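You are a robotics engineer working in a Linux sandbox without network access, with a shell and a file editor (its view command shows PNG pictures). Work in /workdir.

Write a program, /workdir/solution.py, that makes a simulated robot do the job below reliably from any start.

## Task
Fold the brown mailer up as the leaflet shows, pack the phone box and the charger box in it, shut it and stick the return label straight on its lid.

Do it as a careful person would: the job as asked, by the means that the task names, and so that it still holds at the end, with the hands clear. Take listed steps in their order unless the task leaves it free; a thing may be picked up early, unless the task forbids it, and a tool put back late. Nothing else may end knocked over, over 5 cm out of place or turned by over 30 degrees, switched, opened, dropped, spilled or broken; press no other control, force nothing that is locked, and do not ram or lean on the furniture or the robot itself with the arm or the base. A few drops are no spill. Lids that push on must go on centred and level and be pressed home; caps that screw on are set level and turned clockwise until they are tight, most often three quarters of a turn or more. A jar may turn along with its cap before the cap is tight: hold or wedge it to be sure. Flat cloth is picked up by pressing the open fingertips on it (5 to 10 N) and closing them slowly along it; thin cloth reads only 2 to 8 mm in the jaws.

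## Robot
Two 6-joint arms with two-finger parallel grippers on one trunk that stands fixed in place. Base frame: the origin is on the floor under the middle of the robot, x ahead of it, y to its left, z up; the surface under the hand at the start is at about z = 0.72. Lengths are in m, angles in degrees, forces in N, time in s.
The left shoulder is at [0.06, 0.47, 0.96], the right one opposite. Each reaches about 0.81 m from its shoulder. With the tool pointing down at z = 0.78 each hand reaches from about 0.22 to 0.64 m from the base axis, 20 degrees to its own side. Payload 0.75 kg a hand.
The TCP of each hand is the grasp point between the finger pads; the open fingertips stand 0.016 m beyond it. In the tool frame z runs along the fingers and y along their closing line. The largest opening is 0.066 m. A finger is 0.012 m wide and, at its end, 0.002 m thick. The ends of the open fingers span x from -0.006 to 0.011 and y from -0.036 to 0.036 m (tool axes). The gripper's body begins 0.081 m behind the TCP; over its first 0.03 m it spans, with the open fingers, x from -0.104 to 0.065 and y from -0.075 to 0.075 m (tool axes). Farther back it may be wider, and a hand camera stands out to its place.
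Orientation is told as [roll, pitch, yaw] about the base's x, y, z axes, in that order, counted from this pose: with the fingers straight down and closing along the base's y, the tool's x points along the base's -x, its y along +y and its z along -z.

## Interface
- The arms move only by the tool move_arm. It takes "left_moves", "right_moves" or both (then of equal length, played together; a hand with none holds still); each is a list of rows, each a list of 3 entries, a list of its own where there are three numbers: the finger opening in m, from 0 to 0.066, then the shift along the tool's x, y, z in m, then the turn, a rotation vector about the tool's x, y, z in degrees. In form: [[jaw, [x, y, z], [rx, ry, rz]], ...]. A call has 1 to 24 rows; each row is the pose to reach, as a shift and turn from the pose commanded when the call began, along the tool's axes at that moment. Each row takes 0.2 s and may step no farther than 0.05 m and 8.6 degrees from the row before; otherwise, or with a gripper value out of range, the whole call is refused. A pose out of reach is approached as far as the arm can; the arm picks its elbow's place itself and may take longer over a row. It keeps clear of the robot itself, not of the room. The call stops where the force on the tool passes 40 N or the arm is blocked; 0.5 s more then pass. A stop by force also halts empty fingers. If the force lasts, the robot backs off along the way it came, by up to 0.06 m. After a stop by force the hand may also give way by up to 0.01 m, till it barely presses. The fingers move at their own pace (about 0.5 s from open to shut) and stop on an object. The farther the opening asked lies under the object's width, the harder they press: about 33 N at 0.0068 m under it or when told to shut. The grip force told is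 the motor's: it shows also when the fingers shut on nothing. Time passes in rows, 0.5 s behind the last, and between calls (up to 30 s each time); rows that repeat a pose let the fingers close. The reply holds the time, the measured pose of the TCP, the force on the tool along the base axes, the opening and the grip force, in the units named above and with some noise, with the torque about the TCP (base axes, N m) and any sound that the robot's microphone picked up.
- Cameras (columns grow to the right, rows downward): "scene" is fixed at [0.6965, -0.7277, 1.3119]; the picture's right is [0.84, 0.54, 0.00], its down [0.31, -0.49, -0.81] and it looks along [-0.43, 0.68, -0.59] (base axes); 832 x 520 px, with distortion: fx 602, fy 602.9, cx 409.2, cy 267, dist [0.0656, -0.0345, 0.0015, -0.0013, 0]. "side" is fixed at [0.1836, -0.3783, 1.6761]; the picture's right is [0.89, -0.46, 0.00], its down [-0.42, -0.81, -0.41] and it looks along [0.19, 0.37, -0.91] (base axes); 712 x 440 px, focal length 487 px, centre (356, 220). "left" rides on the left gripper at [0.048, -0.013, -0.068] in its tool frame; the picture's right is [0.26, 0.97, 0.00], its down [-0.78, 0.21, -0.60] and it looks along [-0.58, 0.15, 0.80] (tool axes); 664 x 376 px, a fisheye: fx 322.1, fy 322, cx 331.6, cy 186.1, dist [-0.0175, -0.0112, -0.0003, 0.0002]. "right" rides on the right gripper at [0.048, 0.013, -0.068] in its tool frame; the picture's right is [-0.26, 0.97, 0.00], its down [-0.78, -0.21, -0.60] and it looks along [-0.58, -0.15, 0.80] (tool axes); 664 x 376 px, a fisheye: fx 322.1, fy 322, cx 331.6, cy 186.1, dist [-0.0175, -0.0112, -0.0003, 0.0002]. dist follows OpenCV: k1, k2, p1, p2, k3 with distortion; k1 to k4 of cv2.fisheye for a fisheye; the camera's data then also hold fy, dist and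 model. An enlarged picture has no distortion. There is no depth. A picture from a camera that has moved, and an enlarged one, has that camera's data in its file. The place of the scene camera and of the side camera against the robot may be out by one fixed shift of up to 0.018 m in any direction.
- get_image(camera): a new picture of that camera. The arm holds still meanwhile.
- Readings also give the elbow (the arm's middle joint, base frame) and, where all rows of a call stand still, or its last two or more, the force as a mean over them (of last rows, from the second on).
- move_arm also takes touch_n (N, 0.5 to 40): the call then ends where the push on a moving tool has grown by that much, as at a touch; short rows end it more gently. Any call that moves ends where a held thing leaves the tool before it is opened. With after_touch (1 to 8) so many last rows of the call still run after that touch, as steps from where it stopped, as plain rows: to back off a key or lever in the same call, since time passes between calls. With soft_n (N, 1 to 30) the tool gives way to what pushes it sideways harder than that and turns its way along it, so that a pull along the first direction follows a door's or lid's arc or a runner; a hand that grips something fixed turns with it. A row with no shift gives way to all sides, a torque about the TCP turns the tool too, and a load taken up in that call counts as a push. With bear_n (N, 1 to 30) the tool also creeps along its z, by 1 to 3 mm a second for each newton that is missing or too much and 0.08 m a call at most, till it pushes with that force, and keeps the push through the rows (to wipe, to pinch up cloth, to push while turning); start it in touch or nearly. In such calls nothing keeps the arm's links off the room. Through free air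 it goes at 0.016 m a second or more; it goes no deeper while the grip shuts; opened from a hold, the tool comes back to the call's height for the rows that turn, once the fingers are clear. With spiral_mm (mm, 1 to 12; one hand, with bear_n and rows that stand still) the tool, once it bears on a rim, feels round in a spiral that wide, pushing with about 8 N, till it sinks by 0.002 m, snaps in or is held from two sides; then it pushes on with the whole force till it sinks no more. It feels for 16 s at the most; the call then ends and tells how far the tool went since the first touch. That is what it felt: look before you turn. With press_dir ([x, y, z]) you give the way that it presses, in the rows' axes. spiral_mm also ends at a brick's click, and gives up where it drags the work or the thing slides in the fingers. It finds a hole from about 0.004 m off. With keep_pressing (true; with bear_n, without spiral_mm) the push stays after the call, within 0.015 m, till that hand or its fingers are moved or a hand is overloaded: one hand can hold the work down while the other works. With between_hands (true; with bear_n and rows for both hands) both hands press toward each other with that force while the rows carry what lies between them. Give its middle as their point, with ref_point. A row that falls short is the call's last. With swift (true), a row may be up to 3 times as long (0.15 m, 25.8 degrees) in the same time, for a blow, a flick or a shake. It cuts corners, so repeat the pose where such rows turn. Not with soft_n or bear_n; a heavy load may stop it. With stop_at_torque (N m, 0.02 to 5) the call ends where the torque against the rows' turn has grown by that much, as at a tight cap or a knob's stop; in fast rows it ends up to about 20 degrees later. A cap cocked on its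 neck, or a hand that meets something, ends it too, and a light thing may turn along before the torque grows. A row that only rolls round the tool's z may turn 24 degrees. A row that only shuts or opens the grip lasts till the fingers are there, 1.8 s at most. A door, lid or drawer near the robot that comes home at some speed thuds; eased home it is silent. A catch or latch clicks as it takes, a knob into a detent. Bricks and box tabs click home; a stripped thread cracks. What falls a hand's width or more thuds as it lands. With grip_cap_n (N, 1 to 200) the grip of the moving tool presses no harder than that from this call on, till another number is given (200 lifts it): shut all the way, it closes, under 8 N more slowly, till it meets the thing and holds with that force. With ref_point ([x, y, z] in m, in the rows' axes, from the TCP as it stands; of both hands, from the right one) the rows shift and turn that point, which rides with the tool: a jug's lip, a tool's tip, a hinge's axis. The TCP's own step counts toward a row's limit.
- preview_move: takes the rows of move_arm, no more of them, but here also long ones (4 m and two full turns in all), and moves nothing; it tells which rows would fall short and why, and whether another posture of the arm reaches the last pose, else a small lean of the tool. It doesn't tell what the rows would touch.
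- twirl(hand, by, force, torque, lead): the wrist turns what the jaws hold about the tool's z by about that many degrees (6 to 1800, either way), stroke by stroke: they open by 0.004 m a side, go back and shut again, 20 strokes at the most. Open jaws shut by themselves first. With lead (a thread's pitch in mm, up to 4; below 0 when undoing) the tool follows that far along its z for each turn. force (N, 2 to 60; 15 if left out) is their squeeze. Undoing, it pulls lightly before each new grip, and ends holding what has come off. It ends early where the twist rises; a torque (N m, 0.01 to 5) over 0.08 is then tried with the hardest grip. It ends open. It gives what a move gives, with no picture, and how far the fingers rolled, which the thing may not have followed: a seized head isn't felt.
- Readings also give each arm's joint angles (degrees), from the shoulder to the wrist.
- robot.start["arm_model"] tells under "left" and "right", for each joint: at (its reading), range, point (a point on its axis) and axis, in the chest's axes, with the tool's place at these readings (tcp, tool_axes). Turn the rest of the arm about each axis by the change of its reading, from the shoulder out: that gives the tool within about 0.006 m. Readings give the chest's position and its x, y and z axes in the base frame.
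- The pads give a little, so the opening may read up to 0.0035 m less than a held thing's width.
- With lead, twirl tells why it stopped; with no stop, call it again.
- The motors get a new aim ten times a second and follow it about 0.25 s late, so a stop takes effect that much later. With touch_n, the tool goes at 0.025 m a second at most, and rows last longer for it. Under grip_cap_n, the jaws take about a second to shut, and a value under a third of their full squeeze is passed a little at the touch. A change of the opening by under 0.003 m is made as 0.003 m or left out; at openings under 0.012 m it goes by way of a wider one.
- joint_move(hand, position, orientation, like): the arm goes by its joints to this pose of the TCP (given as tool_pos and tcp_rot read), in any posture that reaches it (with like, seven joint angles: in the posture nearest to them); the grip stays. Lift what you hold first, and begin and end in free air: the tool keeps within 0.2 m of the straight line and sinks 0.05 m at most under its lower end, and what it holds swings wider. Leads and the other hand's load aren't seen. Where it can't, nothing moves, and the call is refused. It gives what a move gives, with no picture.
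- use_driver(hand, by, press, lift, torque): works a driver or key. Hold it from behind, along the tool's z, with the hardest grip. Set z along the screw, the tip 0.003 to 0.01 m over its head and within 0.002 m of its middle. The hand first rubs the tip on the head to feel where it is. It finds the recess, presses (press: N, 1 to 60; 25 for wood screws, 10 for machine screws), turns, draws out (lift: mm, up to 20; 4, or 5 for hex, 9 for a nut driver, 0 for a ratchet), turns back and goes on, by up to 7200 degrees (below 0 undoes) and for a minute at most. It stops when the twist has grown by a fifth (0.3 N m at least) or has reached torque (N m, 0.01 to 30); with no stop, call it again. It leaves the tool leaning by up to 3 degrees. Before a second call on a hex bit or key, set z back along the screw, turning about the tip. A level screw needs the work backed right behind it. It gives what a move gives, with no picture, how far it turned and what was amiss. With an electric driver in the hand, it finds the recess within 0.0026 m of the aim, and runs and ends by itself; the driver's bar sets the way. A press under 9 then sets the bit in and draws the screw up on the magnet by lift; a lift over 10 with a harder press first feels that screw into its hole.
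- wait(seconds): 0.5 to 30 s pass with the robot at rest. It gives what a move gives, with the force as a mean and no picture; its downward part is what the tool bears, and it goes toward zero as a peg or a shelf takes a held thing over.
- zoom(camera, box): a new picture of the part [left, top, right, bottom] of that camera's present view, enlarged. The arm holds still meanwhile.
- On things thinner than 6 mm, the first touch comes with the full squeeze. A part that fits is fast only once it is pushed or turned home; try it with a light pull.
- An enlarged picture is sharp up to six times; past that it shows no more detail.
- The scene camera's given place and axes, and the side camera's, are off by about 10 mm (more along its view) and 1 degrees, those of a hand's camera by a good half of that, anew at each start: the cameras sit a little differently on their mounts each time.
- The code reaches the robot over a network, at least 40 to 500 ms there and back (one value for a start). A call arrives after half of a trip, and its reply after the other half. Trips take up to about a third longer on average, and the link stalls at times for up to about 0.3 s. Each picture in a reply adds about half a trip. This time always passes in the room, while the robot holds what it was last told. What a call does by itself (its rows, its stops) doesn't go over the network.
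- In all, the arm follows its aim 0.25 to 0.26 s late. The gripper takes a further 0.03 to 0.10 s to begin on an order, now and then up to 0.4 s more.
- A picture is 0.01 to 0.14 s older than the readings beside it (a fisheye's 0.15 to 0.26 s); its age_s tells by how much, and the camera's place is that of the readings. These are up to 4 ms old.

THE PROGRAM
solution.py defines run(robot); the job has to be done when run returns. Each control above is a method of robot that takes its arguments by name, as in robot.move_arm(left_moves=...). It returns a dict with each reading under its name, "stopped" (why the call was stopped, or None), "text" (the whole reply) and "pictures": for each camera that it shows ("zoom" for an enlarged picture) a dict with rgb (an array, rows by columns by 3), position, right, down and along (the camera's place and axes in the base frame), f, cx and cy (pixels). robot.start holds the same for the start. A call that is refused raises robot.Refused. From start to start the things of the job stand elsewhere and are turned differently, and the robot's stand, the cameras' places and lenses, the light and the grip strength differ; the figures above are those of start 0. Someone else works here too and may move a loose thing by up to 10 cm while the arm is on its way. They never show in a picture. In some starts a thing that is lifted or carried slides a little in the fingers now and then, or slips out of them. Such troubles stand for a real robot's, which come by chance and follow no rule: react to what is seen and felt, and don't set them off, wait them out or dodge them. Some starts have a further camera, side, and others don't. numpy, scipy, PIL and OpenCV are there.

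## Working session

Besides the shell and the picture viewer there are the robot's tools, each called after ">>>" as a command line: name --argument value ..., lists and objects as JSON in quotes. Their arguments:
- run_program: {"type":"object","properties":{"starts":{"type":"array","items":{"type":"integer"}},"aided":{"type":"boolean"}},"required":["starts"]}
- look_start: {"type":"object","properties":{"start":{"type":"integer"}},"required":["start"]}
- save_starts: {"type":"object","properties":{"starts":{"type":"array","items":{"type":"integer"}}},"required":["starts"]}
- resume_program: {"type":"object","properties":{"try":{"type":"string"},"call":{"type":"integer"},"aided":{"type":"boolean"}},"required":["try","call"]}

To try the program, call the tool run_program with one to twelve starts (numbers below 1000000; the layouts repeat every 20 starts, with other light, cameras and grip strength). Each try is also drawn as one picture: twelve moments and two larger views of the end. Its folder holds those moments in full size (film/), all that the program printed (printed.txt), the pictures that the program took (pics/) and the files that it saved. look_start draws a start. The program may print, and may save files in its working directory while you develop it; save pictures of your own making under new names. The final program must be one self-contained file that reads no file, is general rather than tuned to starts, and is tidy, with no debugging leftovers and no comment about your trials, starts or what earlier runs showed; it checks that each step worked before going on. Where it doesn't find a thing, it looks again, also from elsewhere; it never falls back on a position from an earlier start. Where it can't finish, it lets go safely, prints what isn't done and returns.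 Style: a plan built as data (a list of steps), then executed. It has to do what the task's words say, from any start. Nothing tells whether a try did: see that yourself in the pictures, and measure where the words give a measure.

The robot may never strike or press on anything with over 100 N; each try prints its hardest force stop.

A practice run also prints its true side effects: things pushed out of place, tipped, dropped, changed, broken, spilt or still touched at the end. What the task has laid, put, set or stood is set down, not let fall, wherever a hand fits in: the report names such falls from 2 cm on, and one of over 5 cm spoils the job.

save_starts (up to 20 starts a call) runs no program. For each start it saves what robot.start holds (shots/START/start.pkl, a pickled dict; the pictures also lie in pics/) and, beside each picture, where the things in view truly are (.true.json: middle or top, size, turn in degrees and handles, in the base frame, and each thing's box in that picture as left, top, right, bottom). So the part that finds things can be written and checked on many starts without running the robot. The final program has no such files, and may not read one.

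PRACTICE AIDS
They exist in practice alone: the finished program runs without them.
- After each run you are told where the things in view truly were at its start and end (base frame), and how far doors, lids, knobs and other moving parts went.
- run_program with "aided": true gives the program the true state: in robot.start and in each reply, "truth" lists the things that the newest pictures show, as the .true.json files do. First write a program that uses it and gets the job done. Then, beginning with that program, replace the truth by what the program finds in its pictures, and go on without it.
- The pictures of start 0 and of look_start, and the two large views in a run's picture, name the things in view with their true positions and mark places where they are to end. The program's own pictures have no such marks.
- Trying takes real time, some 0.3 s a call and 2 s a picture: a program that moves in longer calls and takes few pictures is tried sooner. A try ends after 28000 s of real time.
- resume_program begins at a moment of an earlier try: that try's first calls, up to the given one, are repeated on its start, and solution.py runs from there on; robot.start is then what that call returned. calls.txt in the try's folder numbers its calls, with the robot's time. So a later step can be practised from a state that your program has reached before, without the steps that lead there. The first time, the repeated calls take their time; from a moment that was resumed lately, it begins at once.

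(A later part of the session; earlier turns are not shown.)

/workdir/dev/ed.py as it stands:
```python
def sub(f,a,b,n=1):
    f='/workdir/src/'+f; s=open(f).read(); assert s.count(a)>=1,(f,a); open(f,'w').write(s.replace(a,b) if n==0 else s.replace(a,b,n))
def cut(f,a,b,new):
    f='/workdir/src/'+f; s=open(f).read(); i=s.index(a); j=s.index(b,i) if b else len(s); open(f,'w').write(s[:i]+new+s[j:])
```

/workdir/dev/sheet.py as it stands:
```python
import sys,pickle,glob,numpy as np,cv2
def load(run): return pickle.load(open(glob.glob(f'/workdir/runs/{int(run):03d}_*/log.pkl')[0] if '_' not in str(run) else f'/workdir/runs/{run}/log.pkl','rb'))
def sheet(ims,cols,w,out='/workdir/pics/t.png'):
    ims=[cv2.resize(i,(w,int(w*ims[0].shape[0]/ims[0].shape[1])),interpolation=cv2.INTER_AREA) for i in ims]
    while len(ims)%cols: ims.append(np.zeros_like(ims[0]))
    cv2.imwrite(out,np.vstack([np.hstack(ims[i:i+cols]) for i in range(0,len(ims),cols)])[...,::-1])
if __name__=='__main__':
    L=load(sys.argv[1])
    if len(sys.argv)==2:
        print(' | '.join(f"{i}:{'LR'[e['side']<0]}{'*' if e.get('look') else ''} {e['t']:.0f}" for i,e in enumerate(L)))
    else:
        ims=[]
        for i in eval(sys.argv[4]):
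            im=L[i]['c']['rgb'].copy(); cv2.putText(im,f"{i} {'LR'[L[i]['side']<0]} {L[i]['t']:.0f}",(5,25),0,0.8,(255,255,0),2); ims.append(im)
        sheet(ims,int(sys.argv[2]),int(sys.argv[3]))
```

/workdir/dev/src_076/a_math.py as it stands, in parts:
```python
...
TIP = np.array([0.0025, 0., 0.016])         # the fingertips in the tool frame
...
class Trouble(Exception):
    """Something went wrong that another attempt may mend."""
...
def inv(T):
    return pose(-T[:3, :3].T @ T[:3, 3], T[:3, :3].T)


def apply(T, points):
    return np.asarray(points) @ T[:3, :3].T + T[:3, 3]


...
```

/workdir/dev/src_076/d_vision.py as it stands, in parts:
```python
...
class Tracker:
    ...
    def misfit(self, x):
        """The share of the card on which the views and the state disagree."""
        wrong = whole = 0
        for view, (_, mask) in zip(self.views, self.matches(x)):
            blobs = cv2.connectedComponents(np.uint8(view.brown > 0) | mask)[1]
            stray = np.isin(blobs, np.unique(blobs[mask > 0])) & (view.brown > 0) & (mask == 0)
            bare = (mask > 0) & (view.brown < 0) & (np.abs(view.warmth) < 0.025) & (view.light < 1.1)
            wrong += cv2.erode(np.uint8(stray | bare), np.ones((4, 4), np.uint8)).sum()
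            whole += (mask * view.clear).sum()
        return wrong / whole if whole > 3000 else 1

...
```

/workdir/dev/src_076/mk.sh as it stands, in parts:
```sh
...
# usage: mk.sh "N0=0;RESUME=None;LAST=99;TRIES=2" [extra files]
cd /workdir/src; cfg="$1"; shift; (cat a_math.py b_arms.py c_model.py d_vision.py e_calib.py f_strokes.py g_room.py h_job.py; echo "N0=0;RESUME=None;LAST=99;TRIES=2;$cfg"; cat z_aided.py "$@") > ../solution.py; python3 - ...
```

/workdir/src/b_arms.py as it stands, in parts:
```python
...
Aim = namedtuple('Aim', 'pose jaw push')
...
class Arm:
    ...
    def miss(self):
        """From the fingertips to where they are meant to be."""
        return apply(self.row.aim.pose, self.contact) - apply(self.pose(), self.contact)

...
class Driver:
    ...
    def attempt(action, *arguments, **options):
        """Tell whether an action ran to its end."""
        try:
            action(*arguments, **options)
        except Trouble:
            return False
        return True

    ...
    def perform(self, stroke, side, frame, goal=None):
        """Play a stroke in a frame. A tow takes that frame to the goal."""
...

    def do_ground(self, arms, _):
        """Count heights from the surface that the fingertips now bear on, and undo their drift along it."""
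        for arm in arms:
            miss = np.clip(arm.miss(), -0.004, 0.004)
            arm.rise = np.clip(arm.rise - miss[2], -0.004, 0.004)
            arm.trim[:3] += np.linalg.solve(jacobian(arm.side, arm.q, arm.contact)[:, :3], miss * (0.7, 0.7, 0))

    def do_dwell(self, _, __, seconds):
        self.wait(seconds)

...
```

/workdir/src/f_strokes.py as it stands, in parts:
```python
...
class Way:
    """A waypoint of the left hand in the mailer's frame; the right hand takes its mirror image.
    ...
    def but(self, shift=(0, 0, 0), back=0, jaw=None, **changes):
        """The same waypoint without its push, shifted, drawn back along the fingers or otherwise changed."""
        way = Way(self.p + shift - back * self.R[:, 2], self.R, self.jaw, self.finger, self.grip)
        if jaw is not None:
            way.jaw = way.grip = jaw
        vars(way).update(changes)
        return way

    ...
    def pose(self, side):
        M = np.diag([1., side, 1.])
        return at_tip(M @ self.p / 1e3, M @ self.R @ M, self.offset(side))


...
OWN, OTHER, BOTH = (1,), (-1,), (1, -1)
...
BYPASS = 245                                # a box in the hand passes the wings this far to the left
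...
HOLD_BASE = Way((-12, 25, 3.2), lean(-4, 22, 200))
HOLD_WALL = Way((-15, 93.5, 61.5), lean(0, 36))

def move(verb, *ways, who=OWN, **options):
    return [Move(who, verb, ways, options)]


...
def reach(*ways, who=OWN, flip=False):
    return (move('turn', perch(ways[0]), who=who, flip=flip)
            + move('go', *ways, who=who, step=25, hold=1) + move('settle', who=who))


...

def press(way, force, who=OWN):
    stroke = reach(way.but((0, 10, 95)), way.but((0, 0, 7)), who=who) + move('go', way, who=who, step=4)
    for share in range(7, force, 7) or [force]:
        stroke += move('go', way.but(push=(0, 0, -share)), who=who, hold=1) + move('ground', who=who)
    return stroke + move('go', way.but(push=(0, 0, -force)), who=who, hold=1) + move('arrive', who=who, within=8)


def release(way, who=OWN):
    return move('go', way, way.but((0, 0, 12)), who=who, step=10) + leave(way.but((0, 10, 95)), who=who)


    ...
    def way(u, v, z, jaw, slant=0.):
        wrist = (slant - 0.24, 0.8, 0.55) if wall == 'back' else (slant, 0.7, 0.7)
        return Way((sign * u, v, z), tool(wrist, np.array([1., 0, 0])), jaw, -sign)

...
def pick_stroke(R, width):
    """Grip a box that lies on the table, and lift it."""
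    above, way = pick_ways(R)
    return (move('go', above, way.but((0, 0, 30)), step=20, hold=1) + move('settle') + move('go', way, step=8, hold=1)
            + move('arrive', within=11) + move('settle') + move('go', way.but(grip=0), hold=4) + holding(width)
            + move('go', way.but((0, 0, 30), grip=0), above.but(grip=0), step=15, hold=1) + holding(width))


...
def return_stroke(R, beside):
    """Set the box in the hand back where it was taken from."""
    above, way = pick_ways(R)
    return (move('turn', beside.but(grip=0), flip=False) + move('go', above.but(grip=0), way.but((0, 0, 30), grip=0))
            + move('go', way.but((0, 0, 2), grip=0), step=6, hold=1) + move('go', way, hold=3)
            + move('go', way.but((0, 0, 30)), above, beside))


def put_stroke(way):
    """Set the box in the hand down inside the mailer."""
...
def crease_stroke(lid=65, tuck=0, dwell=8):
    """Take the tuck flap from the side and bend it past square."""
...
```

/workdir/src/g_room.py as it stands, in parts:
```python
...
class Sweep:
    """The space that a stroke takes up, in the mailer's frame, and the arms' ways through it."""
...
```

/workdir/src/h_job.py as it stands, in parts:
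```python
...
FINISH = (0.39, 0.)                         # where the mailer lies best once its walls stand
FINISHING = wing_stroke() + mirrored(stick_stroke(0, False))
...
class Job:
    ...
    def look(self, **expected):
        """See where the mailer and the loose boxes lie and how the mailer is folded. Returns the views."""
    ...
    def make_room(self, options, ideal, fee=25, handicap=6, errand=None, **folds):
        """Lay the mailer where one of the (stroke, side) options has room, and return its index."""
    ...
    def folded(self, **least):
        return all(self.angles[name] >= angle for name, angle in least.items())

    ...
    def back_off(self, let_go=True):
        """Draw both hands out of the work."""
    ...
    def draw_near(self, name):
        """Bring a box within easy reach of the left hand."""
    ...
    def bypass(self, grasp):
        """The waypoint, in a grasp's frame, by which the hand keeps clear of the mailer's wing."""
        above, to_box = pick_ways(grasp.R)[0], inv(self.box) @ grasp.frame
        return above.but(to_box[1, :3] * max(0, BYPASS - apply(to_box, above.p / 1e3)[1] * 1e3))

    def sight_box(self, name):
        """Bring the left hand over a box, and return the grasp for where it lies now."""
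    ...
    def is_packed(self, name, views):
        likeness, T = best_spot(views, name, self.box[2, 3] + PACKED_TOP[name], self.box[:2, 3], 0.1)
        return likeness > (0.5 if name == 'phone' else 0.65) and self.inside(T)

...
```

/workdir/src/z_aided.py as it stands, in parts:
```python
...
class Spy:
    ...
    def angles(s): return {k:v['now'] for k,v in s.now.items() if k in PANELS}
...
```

```bash
cd /workdir/src; cat h_job.py; cat ../dev/ld.py ../dev/ed.py
```

```text
# ---------------------------------------------------------------- the job

TAG = {1: 'L', -1: 'R'}
ROLLED = {'outer': 89.5, 'top': 90, 'inner': 89.5, 'front_ear': 89.5, 'back_ear': 89.5}
PACKED_TOP = {'phone': 0.021, 'charger': 0.039}
LID_TOP = 0.061
FINISH = (0.39, 0.)                         # where the mailer lies best once its walls stand
FINISHING = wing_stroke() + mirrored(stick_stroke(0, False))
SURE = 0.7                                  # the likeness from which a thing counts as seen
SEARCH = ((0.45, 0.25), (0.33, 0.33), (0.56, 0.3), (0.54, 0.1), (0.3, 0.12), (0.42, -0.05))
Grasp = namedtuple('Grasp', 'cost frame R put')


class Job:
    """What is known of the table, and the steps of the work."""

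    def __init__(self, robot):
        self.robot, self.drive = robot, Driver(robot)
        self.arms = self.drive.arms
        self.box, self.angles, self.locked = planar(0.31, 0, 0), dict.fromkeys(HINGES, 0.), set()
        self.things, self.bounds, self.achieved, self.expected = {}, None, set(), {}

    # Looking.

    def lookout(self, side, rise=0):
        x, y, yaw = xy_yaw(self.box)
        frame = planar(np.clip(x, 0.31, 0.44), np.clip(y, -0.16, 0.16), np.clip(yaw, -0.2, 0.2))
        self.drive.perform(move('turn', LOOKOUT.but((0, 0, rise)), flip=False), side, frame)

    def both_views(self):
        for side in TAG:
            self.lookout(side)
        return self.drive.photos(*self.arms.values())

    def look(self, **expected):
        """See where the mailer and the loose boxes lie and how the mailer is folded. Returns the views."""
        free = [name for name in HINGES if name not in self.locked]
        expected = {name: angle for name, angle in expected.items() if name in free}
        for _ in range(3):
            views, before = self.both_views(), self.box
            tracker = Tracker(views, self.box, self.angles, expected,
                              [name for name in free if name in expected or abs(self.angles[name]) > 3])
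            x = tracker.follow()
            if tracker.misfit(x) > 0.015:
                box, angles = tracker.unpack(x)
                tracker = Tracker(views, self.box, self.angles, expected, free)
                x = tracker.search(np.r_[xy_yaw(box), [angles[name] for name in free]])
            self.box, angles = tracker.unpack(x)
            if tracker.misfit(x) < 0.05:
                self.angles = angles
                if apart(self.box, before)[0] < 0.04:
                    self.notice(views)
                    return views
        raise Trouble('the mailer does not look as it should')

    def note(self, name, T):
        self.things[name] = Thing(T, SIZES[name])
        if name == 'label':
            self.things['feeder'] = Thing(T @ pose([0.043, 0, 0]), (0.118, 0.12, 0.075))

    def notice(self, views):
        """Keep track of the boxes that are still to be packed."""
        for name in PACKED_TOP.keys() - self.achieved:
            likeness, T = best_spot(views, name, TABLE + SIZES[name][2], (0.45, 0.25), 0.3)
            if likeness > SURE and not self.inside(T):
                self.note(name, T)

    def inside(self, T):
        return (np.abs((inv(self.box) @ T)[:2, 3]) < (0.05, 0.085)).all()

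    def peer(self, side, point, z):
        """A view of a point from high above."""
        out = (np.r_[point, 0] - shoulder(side)) * (1, 1, 0)
        height = TABLE + 0.235 - z
        tips = shoulder(side) * (1, 1, 0) + unit(out) * np.clip(norm(out) - 0.6 * height, 0.2, 0.47) + (z + height) * UP
        arm = self.arms[side]
        self.drive.swing(arm, Aim(at_tip(tips, rz(np.arctan2(out[1], out[0])) @ DOWN), 0.066, np.zeros(3)))
        return self.drive.photos(arm)[0]

    def find(self, name):
        """Look for a thing where it was last seen, and then all over its side of the table."""
        side, z = -1 if name == 'label' else 1, TABLE + SIZES[name][2]
        hints = [self.things[name].pose[:2, 3]] if name in self.things else []
        self.lookout(side, 65)
        for hint in hints + [np.multiply(point, (1, side)) for point in SEARCH]:
            for _ in range(2):
                likeness, T = spot(self.peer(side, hint, z), name, z, hint, 0.22)
                if likeness < SURE or self.inside(T):
                    break
                if norm(T[:2, 3] - hint) < 0.03:
                    self.note(name, T)
                    return self.lookout(side, 65)
                hint = T[:2, 3]
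        self.lookout(side, 65)
        raise Trouble(f'the {name} is not to be seen')

    # Making room and working.

    def make_room(self, options, ideal, fee=25, handicap=6, errand=None, **folds):
        """Lay the mailer where one of the (stroke, side) options has room, and return its index."""
        sweeps = [Sweep(stroke, side, self.angles, {**self.angles, **folds}) for stroke, side in options]
        holds = tow_options(self.angles)
        tows = [Sweep(stroke, side, self.angles) for stroke, side in holds]
        for fee in (fee, fee + 25, fee + 70, np.inf):
            planner = Planner(self.arms, list(self.things.values()), self.bounds, errand)
            k, place, tow = planner.best(sweeps, tows, xy_yaw(self.box), np.r_[ideal, 0], fee, handicap)
            if tow is None:
                return k
            goal = planar(*place, self.box[2, 3])
            self.drive.perform(*holds[tow], self.box, goal)
            self.box = goal
            self.look()

    def work(self, stroke, side, **expected):
        """Play a stroke, and look at what it has done."""
        self.expected = expected
        self.drive.perform(stroke, side, self.box)
        return self.look(**expected)

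    def folded(self, **least):
        return all(self.angles[name] >= angle for name, angle in least.items())

    def rolled(self, side):
        outer, top, inner = (self.angles[name + TAG[side]] for name in ('outer', 'top', 'inner'))
        return outer > 80 and top + inner > 155

    def back_off(self, let_go=True):
        """Draw both hands out of the work."""
        for arm in sorted(self.arms.values(), key=lambda arm: norm(arm.row.aim.push)):
            for _ in range(3):
                T, jaw = arm.pose(), arm.row.aim.jaw
                arm.relax()
                if apply(T, TIP)[2] > TABLE + 0.11:
                    break
                if let_go and arm.grip > 3 and arm.width > 0.001:
                    jaw = min(0.066, arm.width + 0.012)
                back = pose(-0.05 * T[:3, 2]) @ T
                above = pose(UP * max(0, TABLE + 0.14 - apply(back, TIP)[2])) @ back
                for poses, options in (([pose(0.002 * UP) @ T], {'hold': 2, 'grip_cap_n': 200}), ([back, above], {})):
                    aims = [Aim(X, jaw, np.zeros(3)) for X in poses]
                    self.drive.attempt(self.drive.move, {arm: aims}, step=15, **options)

    # The steps.

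    def survey(self):
        """Find the flat blank, and calibrate the arms and their cameras on it."""
        for arm in self.arms.values():
            arm.calibration = np.zeros(21)
            arm.stay(0.066)
        views = self.both_views()
        self.box, share = find_blank(views)
        if share < 0.5:
            self.box, share = find_blank(views + [View(self.robot.get_image(camera='scene')['pictures']['scene'])])
        views = []
        for side, arm in self.arms.items():
            for T in survey_poses(side, self.box[1, 3]):
                self.drive.move({arm: [Aim(T, 0.066, np.zeros(3))]}, step=45, turn=8)
                views += self.drive.photos(arm)
            self.lookout(side)
        for least in (0, 5):
            sightings = [(view, seen) for view in views if (seen := sight_blank(view, self.box)) is not None]
            if not sightings or min(sum(view.arm is arm for view, _ in sightings) for arm in self.arms.values()) < least:
                raise Trouble('the blank is not where it was first seen')
            self.box, misses = calibrate(self.arms, sightings, self.box)
        fitted = self.box
        for arm in self.arms.values():
            arm.stay(0.066)
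        self.look()
        if np.percentile(misses, 80) > 0.002 or apart(fitted, self.box)[0] > 0.004:
            raise Trouble('the views of the blank do not agree')
        self.achieved.add('survey')

    def find_things(self):
        for name in SIZES.keys() - self.things.keys():
            self.find(name)
        self.bounds = RIGHT_Y, max(self.box[1, 3] + 0.22, *(thing.rim()[:, 1].max() for thing in self.things.values()))

    def raise_wall(self, wall):
        ears = {side: f'{wall}_ear{TAG[side]}' for side in TAG}
        if self.angles[wall] > 35:
            pinch = []
            takes = [(take_standing_wall(wall, self.angles[wall], self.angles[ears[side]]), side) for side in TAG]
        else:
            pinch = pinch_stroke(82 if wall == 'back' else -80, 146.5)
            turns = (10, -8) if wall == 'back' else (-10,)
            takes = [(take_flat_wall(wall, turn), side) for side in TAG for turn in turns]
        options = [(pinch + wall_stroke(wall, *take), side) for take, side in takes]
        take, side = takes[self.make_room(options, (0.32, 0.04), **{wall: 150})]
        if pinch:
            self.work(pinch, side, **{ears[side]: 12})
            if self.angles[ears[side]] < 6:
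                raise Trouble('the ear has not come up')
        self.work(wall_stroke(wall, *take), side, **{wall: 86, ears[side]: -3, ears[-side]: -10})

    def loosen_side(self, side):
        stroke = pinch_stroke(-20, 220.2, 36, 180)
        self.make_room([(stroke, side)], (0.35, 0.04 * side))
        self.work(stroke, side, **{'inner' + TAG[side]: 11})

    def fold_ears(self, side):
        def stroke(walls):
            sweeps = (ear_stroke(wall, self.angles[wall], self.angles[ears[wall]]) for wall in walls)
            return held(sum(sweeps, []), HOLD_BASE, 20)

        ears = {wall: f'{wall}_ear{TAG[side]}' for wall in ('back', 'front')}
        walls = [wall for wall, ear in ears.items() if self.angles[ear] < 76]
        choices = [(walls, side_stroke() + seat_stroke())] * (side > 0) + [(walls, []), (walls[:1], [])]
        options = [(stroke(walls) + ahead, side) for walls, ahead in choices]
        walls = choices[self.make_room(options, (0.355, 0.03 * side), handicap=35)][0]
        self.work(stroke(walls), side, **{ears[wall]: 86 for wall in walls})

    def roll_side(self, side):
        tag, clicks = TAG[side], self.drive.clicks
        rolled = {name + tag: angle for name, angle in ROLLED.items()}
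        if not self.rolled(side):
            if not self.folded(**{'front_ear' + tag: 60, 'back_ear' + tag: 60}):
                self.fold_ears(side)
            roll = held(side_stroke(), HOLD_BASE, 20)
            self.make_room([(roll + seat_stroke(), side)], (0.355, 0.03 * side), 70 if side > 0 else 25)
            self.work(roll, side, **rolled)
        for force in (25, 32):
            if not self.rolled(side):
                raise Trouble('the inner wall has not stayed down')
            self.work(seat_stroke(force), side, **rolled)
            if self.drive.clicks >= clicks + 2:
                break
        if self.rolled(side):
            if self.locked:
                rolled.update(front=89.3, back=89.3)
            self.angles.update(rolled)
            self.locked.update(rolled)

    def outward(self, name):
        """The direction (radians) in which a thing lies from the left shoulder."""
        return np.arctan2(*(self.things[name].pose[:3, 3] - shoulder(1))[1::-1])

    def grasps(self, name):
        """Ways to take a box, leaning as far as reach demands."""
        (x, y, yaw), azimuth = xy_yaw(self.things[name].pose), self.outward(name)
        to_read = inv(self.arms[1].error(self.arms[1].q))
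        for quarter, put in enumerate(PUTS[name]):
            frame = planar(x, y, azimuth + (yaw + (quarter + 1) * np.pi / 2 - azimuth) % np.pi - np.pi / 2)
            toward = np.sign(frame[:3, :3].T @ rz(azimuth) @ (0, -1, 0))
            for pitch, roll in product(range(0, 21, 4), (0, 4, 8)):
                R = ry(rad(pitch) * toward[1]) @ rx(rad(roll) * toward[0]) @ DOWN
                spare = min(leeway(postures(1, to_read @ frame @ way.pose(1))[0]) for way in pick_ways(R))
                yield Grasp(4 * shortfall(spare, 5) + 0.5 * pitch + roll + 6 * quarter, frame, R,
                            put.but(R=put.R @ ry(-rad(pitch) * toward[1])))

    def grasp(self, name):
        return min(self.grasps(name), key=lambda grasp: grasp.cost)

    def draw_near(self, name):
        """Bring a box within easy reach of the left hand."""
        for _ in range(3):
            if self.grasp(name).cost < 32:
                return
            frame = planar(*self.things[name].pose[:2, 3], self.outward(name))
            slope = max(range(20, 61, 5), key=lambda slope: min(
                leeway(postures(1, frame @ Way((0, 0, 18), lean(-slope)).pose(1))[0]), 6) - slope / 100)
            self.drive.perform(draw_stroke(slope), 1, frame)
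            self.note(name, frame @ pose([-0.07, 0, 0]) @ inv(frame) @ self.things[name].pose)
            self.find(name)

    def bypass(self, grasp):
        """The waypoint, in a grasp's frame, by which the hand keeps clear of the mailer's wing."""
        above, to_box = pick_ways(grasp.R)[0], inv(self.box) @ grasp.frame
        return above.but(to_box[1, :3] * max(0, BYPASS - apply(to_box, above.p / 1e3)[1] * 1e3))

    def sight_box(self, name):
        """Bring the left hand over a box, and return the grasp for where it lies now."""
        grasp = self.grasp(name)
        beside, above = self.bypass(grasp), pick_ways(grasp.R)[0]
        self.drive.perform(move('turn', beside, flip=False) + move('go', above), 1, grasp.frame)
        likeness, T = spot(self.drive.photos(self.arms[1])[0], name, TABLE + SIZES[name][2], grasp.frame[:2, 3], 0.06)
        if likeness < 0.6 or apart(T, self.things[name].pose)[0] > 0.02:
            self.drive.perform(move('go', beside), 1, grasp.frame)
            self.find(name)
            raise Trouble(f'the {name} box has moved')
        self.note(name, T)
        return self.grasp(name)

    def is_packed(self, name, views):
        likeness, T = best_spot(views, name, self.box[2, 3] + PACKED_TOP[name], self.box[:2, 3], 0.1)
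        return likeness > (0.5 if name == 'phone' else 0.65) and self.inside(T)

    def pack(self, name):
        if not self.is_packed(name, self.look()):
            self.draw_near(name)
            grasp = self.grasp(name)
            errand = apply(grasp.frame, Sweep(pick_stroke(grasp.R, grasp.put.jaw), 1).points / 1e3)
            self.make_room([(put_stroke(grasp.put) + FINISHING, 1)], FINISH, errand=errand)
            grasp = self.sight_box(name)
            beside = self.bypass(grasp)
            self.drive.perform(pick_stroke(grasp.R, grasp.put.jaw) + move('go', beside.but(grip=0)), 1, grasp.frame)
            try:
                self.drive.perform(put_stroke(grasp.put), 1, self.box)
            except Trouble:
                if self.arms[1].width > 0.03 and self.arms[1].grip > 5:
                    self.back_off(let_go=False)
                    self.drive.perform(move('go', grasp.put.but(p=np.array([-30., BYPASS, 130]))), 1, self.box)
                    self.drive.perform(return_stroke(grasp.R, beside), 1, grasp.frame)
                raise
            if not self.is_packed(name, self.look()) and self.drive.attempt(self.find, name):
                raise Trouble(f'the {name} box lies outside the mailer')
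        self.achieved.add(name)
        del self.things[name]

    def fold_wings(self):
        self.make_room([(FINISHING, 1)], FINISH)
        stroke = wing_stroke(*(self.angles[name] for name in ('lid', 'wingL', 'wingR')))
        self.work(stroke, 1, lid=65, wingL=88, wingR=88)

    def crease_tuck(self):
        def stroke():
            return crease_stroke(self.angles['lid'], self.angles['tuck'])

        self.make_room([(held(stroke() + tuck_stroke(), HOLD_WALL, 20), 1)], FINISH)
        self.work(held(stroke(), HOLD_WALL, 20), 1, lid=46, tuck=59)

    def tuck_in(self):
        if self.angles['lid'] > 54:
            self.crease_tuck()
        self.work(held(tuck_stroke(), HOLD_WALL, 20), 1, lid=78, tuck=99)

    def shut_lid(self):
        self.work(shut_stroke(), 1, lid=91, tuck=88)

    def label_skew(self, views):
        """The angle (degrees) by which the label lies askew on the lid; None if it is not there."""
        likeness, T = best_spot(views, 'stuck label', self.box[2, 3] + LID_TOP, self.box[:2, 3], 0.08)
        return (deg(xy_yaw(inv(self.box) @ T)[2]) + 90) % 180 - 90 if likeness > 0.55 else None

    def lay_label(self):
        def cost(turn, slope, flip):
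            sweep = Sweep(peel_stroke(turn, slope, flip), -1)
            return (3 * shortfall(sweep.margins(place[None], self.bounds)[0, 0], 8) + planner.strain(sweep, place)
                    + 3 * shortfall(sweep.points[:, 2].min(), 30) + 0.3 * turn + abs(slope - 22))

        self.find('label')
        place, planner = xy_yaw(self.things['label'].pose), Planner(self.arms, [], self.bounds)
        grasp = min(product(range(0, 91, 15), (16, 22, 28, 34), (False, True)), key=lambda key: cost(*key))
        errand = apply(planar(*place), Sweep(peel_stroke(*grasp), -1).points / 1e3)
        options = [stick_stroke(grasp[0], flip) for flip in (False, True)]
        k = self.make_room([(stroke + smooth_stroke(), -1) for stroke in options], FINISH, errand=errand)
        self.drive.perform(peel_stroke(*grasp), -1, planar(*place))
        return self.work(options[k], -1)

    def stick_label(self):
        if self.label_skew(self.look()) is None and self.label_skew(self.lay_label()) is None:
            raise Trouble('the label is not on the lid')
        skew = self.label_skew(self.work(smooth_stroke(), -1))
        if skew is None:
            raise Trouble('the label has not stayed on the lid')
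        if abs(skew) > 5:
            print(f'The label lies {abs(skew):.0f} degrees askew.')
        self.achieved.add('label')

    def carry_out(self, step):
        """Try a step until it is done, and tell whether it is."""
        for _ in range(step.tries):
            if step.done(self):
                break
            self.expected = {}
            try:
                step.act(self, *step.arguments)
            except (Trouble, self.robot.Refused) as trouble:
                print(f'While trying to {step.title}: {trouble}')
                self.back_off()
                if 'survey' in self.achieved:
                    self.drive.attempt(self.look, **self.expected)
        return step.done(self)


Step = namedtuple('Step', 'title act arguments done tries', defaults=(5,))
PLAN = [
    Step('find the mailer', Job.survey, (), lambda job: 'survey' in job.achieved),
    Step('find the boxes and the label', Job.find_things, (), lambda job: job.bounds is not None, 2),
    Step('raise the front wall', Job.raise_wall, ('front',), lambda job: job.folded(front=79)),
    Step('raise the back wall', Job.raise_wall, ('back',), lambda job: job.folded(back=78)),
    Step('loosen the left side', Job.loosen_side, (1,), lambda job: job.folded(innerL=6)),
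    Step('loosen the right side', Job.loosen_side, (-1,), lambda job: job.folded(innerR=6)),
    Step('fold the right ears in', Job.fold_ears, (-1,), lambda job: job.folded(front_earR=76, back_earR=76), 6),
    Step('fold the left ears in', Job.fold_ears, (1,), lambda job: job.folded(front_earL=76, back_earL=76), 6),
    Step('roll the left side over', Job.roll_side, (1,), lambda job: 'topL' in job.locked),
    Step('roll the right side over', Job.roll_side, (-1,), lambda job: 'topR' in job.locked),
    Step('pack the phone box', Job.pack, ('phone',), lambda job: 'phone' in job.achieved, 6),
    Step('pack the charger box', Job.pack, ('charger',), lambda job: 'charger' in job.achieved, 6),
    Step('fold the wings in', Job.fold_wings, (), lambda job: job.folded(lid=45, wingL=76, wingR=76)),
    Step('crease the tuck flap', Job.crease_tuck, (), lambda job: job.folded(tuck=45)),
    Step('tuck the flap in', Job.tuck_in, (), lambda job: job.folded(lid=67, tuck=80)),
    Step('shut the lid', Job.shut_lid, (), lambda job: job.folded(lid=86, tuck=60), 3),
    Step('stick the label on', Job.stick_label, (), lambda job: 'label' in job.achieved, 3),
]


def run(robot):
    job = Job(robot)
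    for k, step in enumerate(PLAN):
        if not job.carry_out(step):
            job.back_off()
            print('Not done: ' + '; '.join(step.title for step in PLAN[k:]) + '.')
            return
    print('The mailer is folded, packed, shut and labelled.')
import sys,os,pickle,glob,json
sys.path.insert(0,'/workdir/dev')
from sheet import load,sheet
for _f in 'a_math b_arms c_model d_vision e_calib f_strokes g_room h_job'.split(): exec(compile(open(f'/workdir/src/{_f}.py').read(),_f,'exec'))
np.set_printoptions(precision=3,suppress=True,linewidth=170)
def calls(run): return pickle.load(open(glob.glob(f'/workdir/runs/{run}*/calls.pkl')[0],'rb'))
def ck(run,i): return pickle.load(open(glob.glob(f'/workdir/runs/{run}*/ck{i:02d}.pkl')[0],'rb'))
def tips(run,t0,t1,i,sides=(1,-1)):
    st=ck(run,i); arms={s:Arm(n) for s,n in ((1,'left'),(-1,'right')) if s in sides}
    for s in arms: arms[s].calibration=st['cal'][s]
    for n,name,tag,kw,r in calls(run):
        if t0<=r['time']<=t1:
            out=''
            for s,a in arms.items():
                a.update(r); out+=f" {a.name[0]} {(apply(inv(st['job']['box'])@a.pose(),TIP)*1e3).round(1)} F{np.round(r[a.name+'_contact_force'])} w{a.width*1e3:.1f}"
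            print(n,round(r['time']),out)
def sub(f,a,b,n=1):
    f='/workdir/src/'+f; s=open(f).read(); assert s.count(a)>=1,(f,a); open(f,'w').write(s.replace(a,b) if n==0 else s.replace(a,b,n))
def cut(f,a,b,new):
    f='/workdir/src/'+f; s=open(f).read(); i=s.index(a); j=s.index(b,i) if b else len(s); open(f,'w').write(s[:i]+new+s[j:])
```

```bash
cd /workdir/dev; cat > /tmp/e.py <<'EOF'
import sys; sys.path.insert(0,'/workdir/dev')
from ed import *
cut('b_arms.py','    def do_ground','    def do_dwell','''    def do_ground(self, arms, _):
        """Count heights from the surface that the fingertips now bear on."""
        for arm in arms:
            arm.rise = np.clip(arm.rise - arm.miss()[2], -0.004, 0.004)

''')
cut('f_strokes.py','def press(','def release(','''def press(way, force, who=OWN):
    touching, pressing = (way.but(push=(0, 0, -share)) for share in (min(force, 7), force))
    return (reach(way.but((0, 10, 95)), way.but((0, 0, 7)), who=who) + move('go', way, who=who, step=4)
            + move('go', touching, who=who, hold=1) + move('ground', who=who)
            + move('go', pressing, who=who, hold=1) + move('arrive', who=who, within=8))


''')
sub('f_strokes.py','Way((-15, 93.5, 61.5)','Way((-15, 92, 61.5)')
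sub('d_vision.py','''            blobs = cv2.connectedComponents(np.uint8(view.brown > 0) | mask)[1]
            stray = np.isin(blobs, np.unique(blobs[mask > 0])) & (view.brown > 0) & (mask == 0)
''','''            blobs = cv2.connectedComponents(np.uint8(view.brown > 0) | mask)[1]
            fringe = cv2.dilate(mask, np.ones((41, 41), np.uint8)) > mask
            stray = np.isin(blobs, np.unique(blobs[mask > 0])) & (view.brown > 0) & fringe
''')
cut('h_job.py','    def pack(self, name):','    def fold_wings','''    def put_back(self, grasp):
        """If the left hand still holds a box, set it down where it was taken from."""
        arm = self.arms[1]
        if arm.width > 0.03 and arm.grip > 5:
            self.back_off(let_go=False)
            gap = BYPASS / 1e3 - apply(inv(self.box) @ arm.pose(), TIP)[1]
            self.drive.move({arm: [Aim(pose(self.box[:3, 1] * max(gap, 0)) @ arm.pose(), 0, np.zeros(3))]})
            self.drive.perform(return_stroke(grasp.R, self.bypass(grasp)), 1, grasp.frame)

    def pack(self, name):
        if not self.is_packed(name, self.look()):
            self.draw_near(name)
            grasp = self.grasp(name)
            errand = apply(grasp.frame, Sweep(pick_stroke(grasp.R, grasp.put.jaw), 1).points / 1e3)
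            self.make_room([(put_stroke(grasp.put) + FINISHING, 1)], FINISH, errand=errand)
            grasp = self.sight_box(name)
            fetch = pick_stroke(grasp.R, grasp.put.jaw) + move('go', self.bypass(grasp).but(grip=0))
            try:
                self.drive.perform(fetch, 1, grasp.frame)
                self.drive.perform(put_stroke(grasp.put), 1, self.box)
            except (Trouble, self.robot.Refused):
                self.put_back(grasp)
                raise
            if not self.is_packed(name, self.look()) and self.drive.attempt(self.find, name):
                raise Trouble(f'the {name} box lies outside the mailer')
        self.achieved.add(name)
        del self.things[name]

''')
sub('h_job.py','''    def fold_wings(self):
''','''    def wings_in(self):
        return self.folded(lid=36, wingL=72, wingR=72)

    def fold_wings(self):
''')
sub('h_job.py','''            return crease_stroke(self.angles['lid'], self.angles['tuck'])

''','''            return crease_stroke(self.angles['lid'], self.angles['tuck'])

        if not self.wings_in():
            self.fold_wings()
        if not self.wings_in():
            raise Trouble('the wings have not stayed in')
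''')
sub('h_job.py',"        if self.angles['lid'] > 54:\n","        if self.angles['lid'] > 54 or not self.wings_in():\n")
EOF
python3 /tmp/e.py; cd ../src; ./mk.sh "TRIES=4"; ls ../runs | tail -5; nproc; df -h /workdir | tail -1
```

```text
076_start6
077_start5
078_start3
079_start3
080_start3
2
/dev/vda        252G  4.7G   77G   6% /
```

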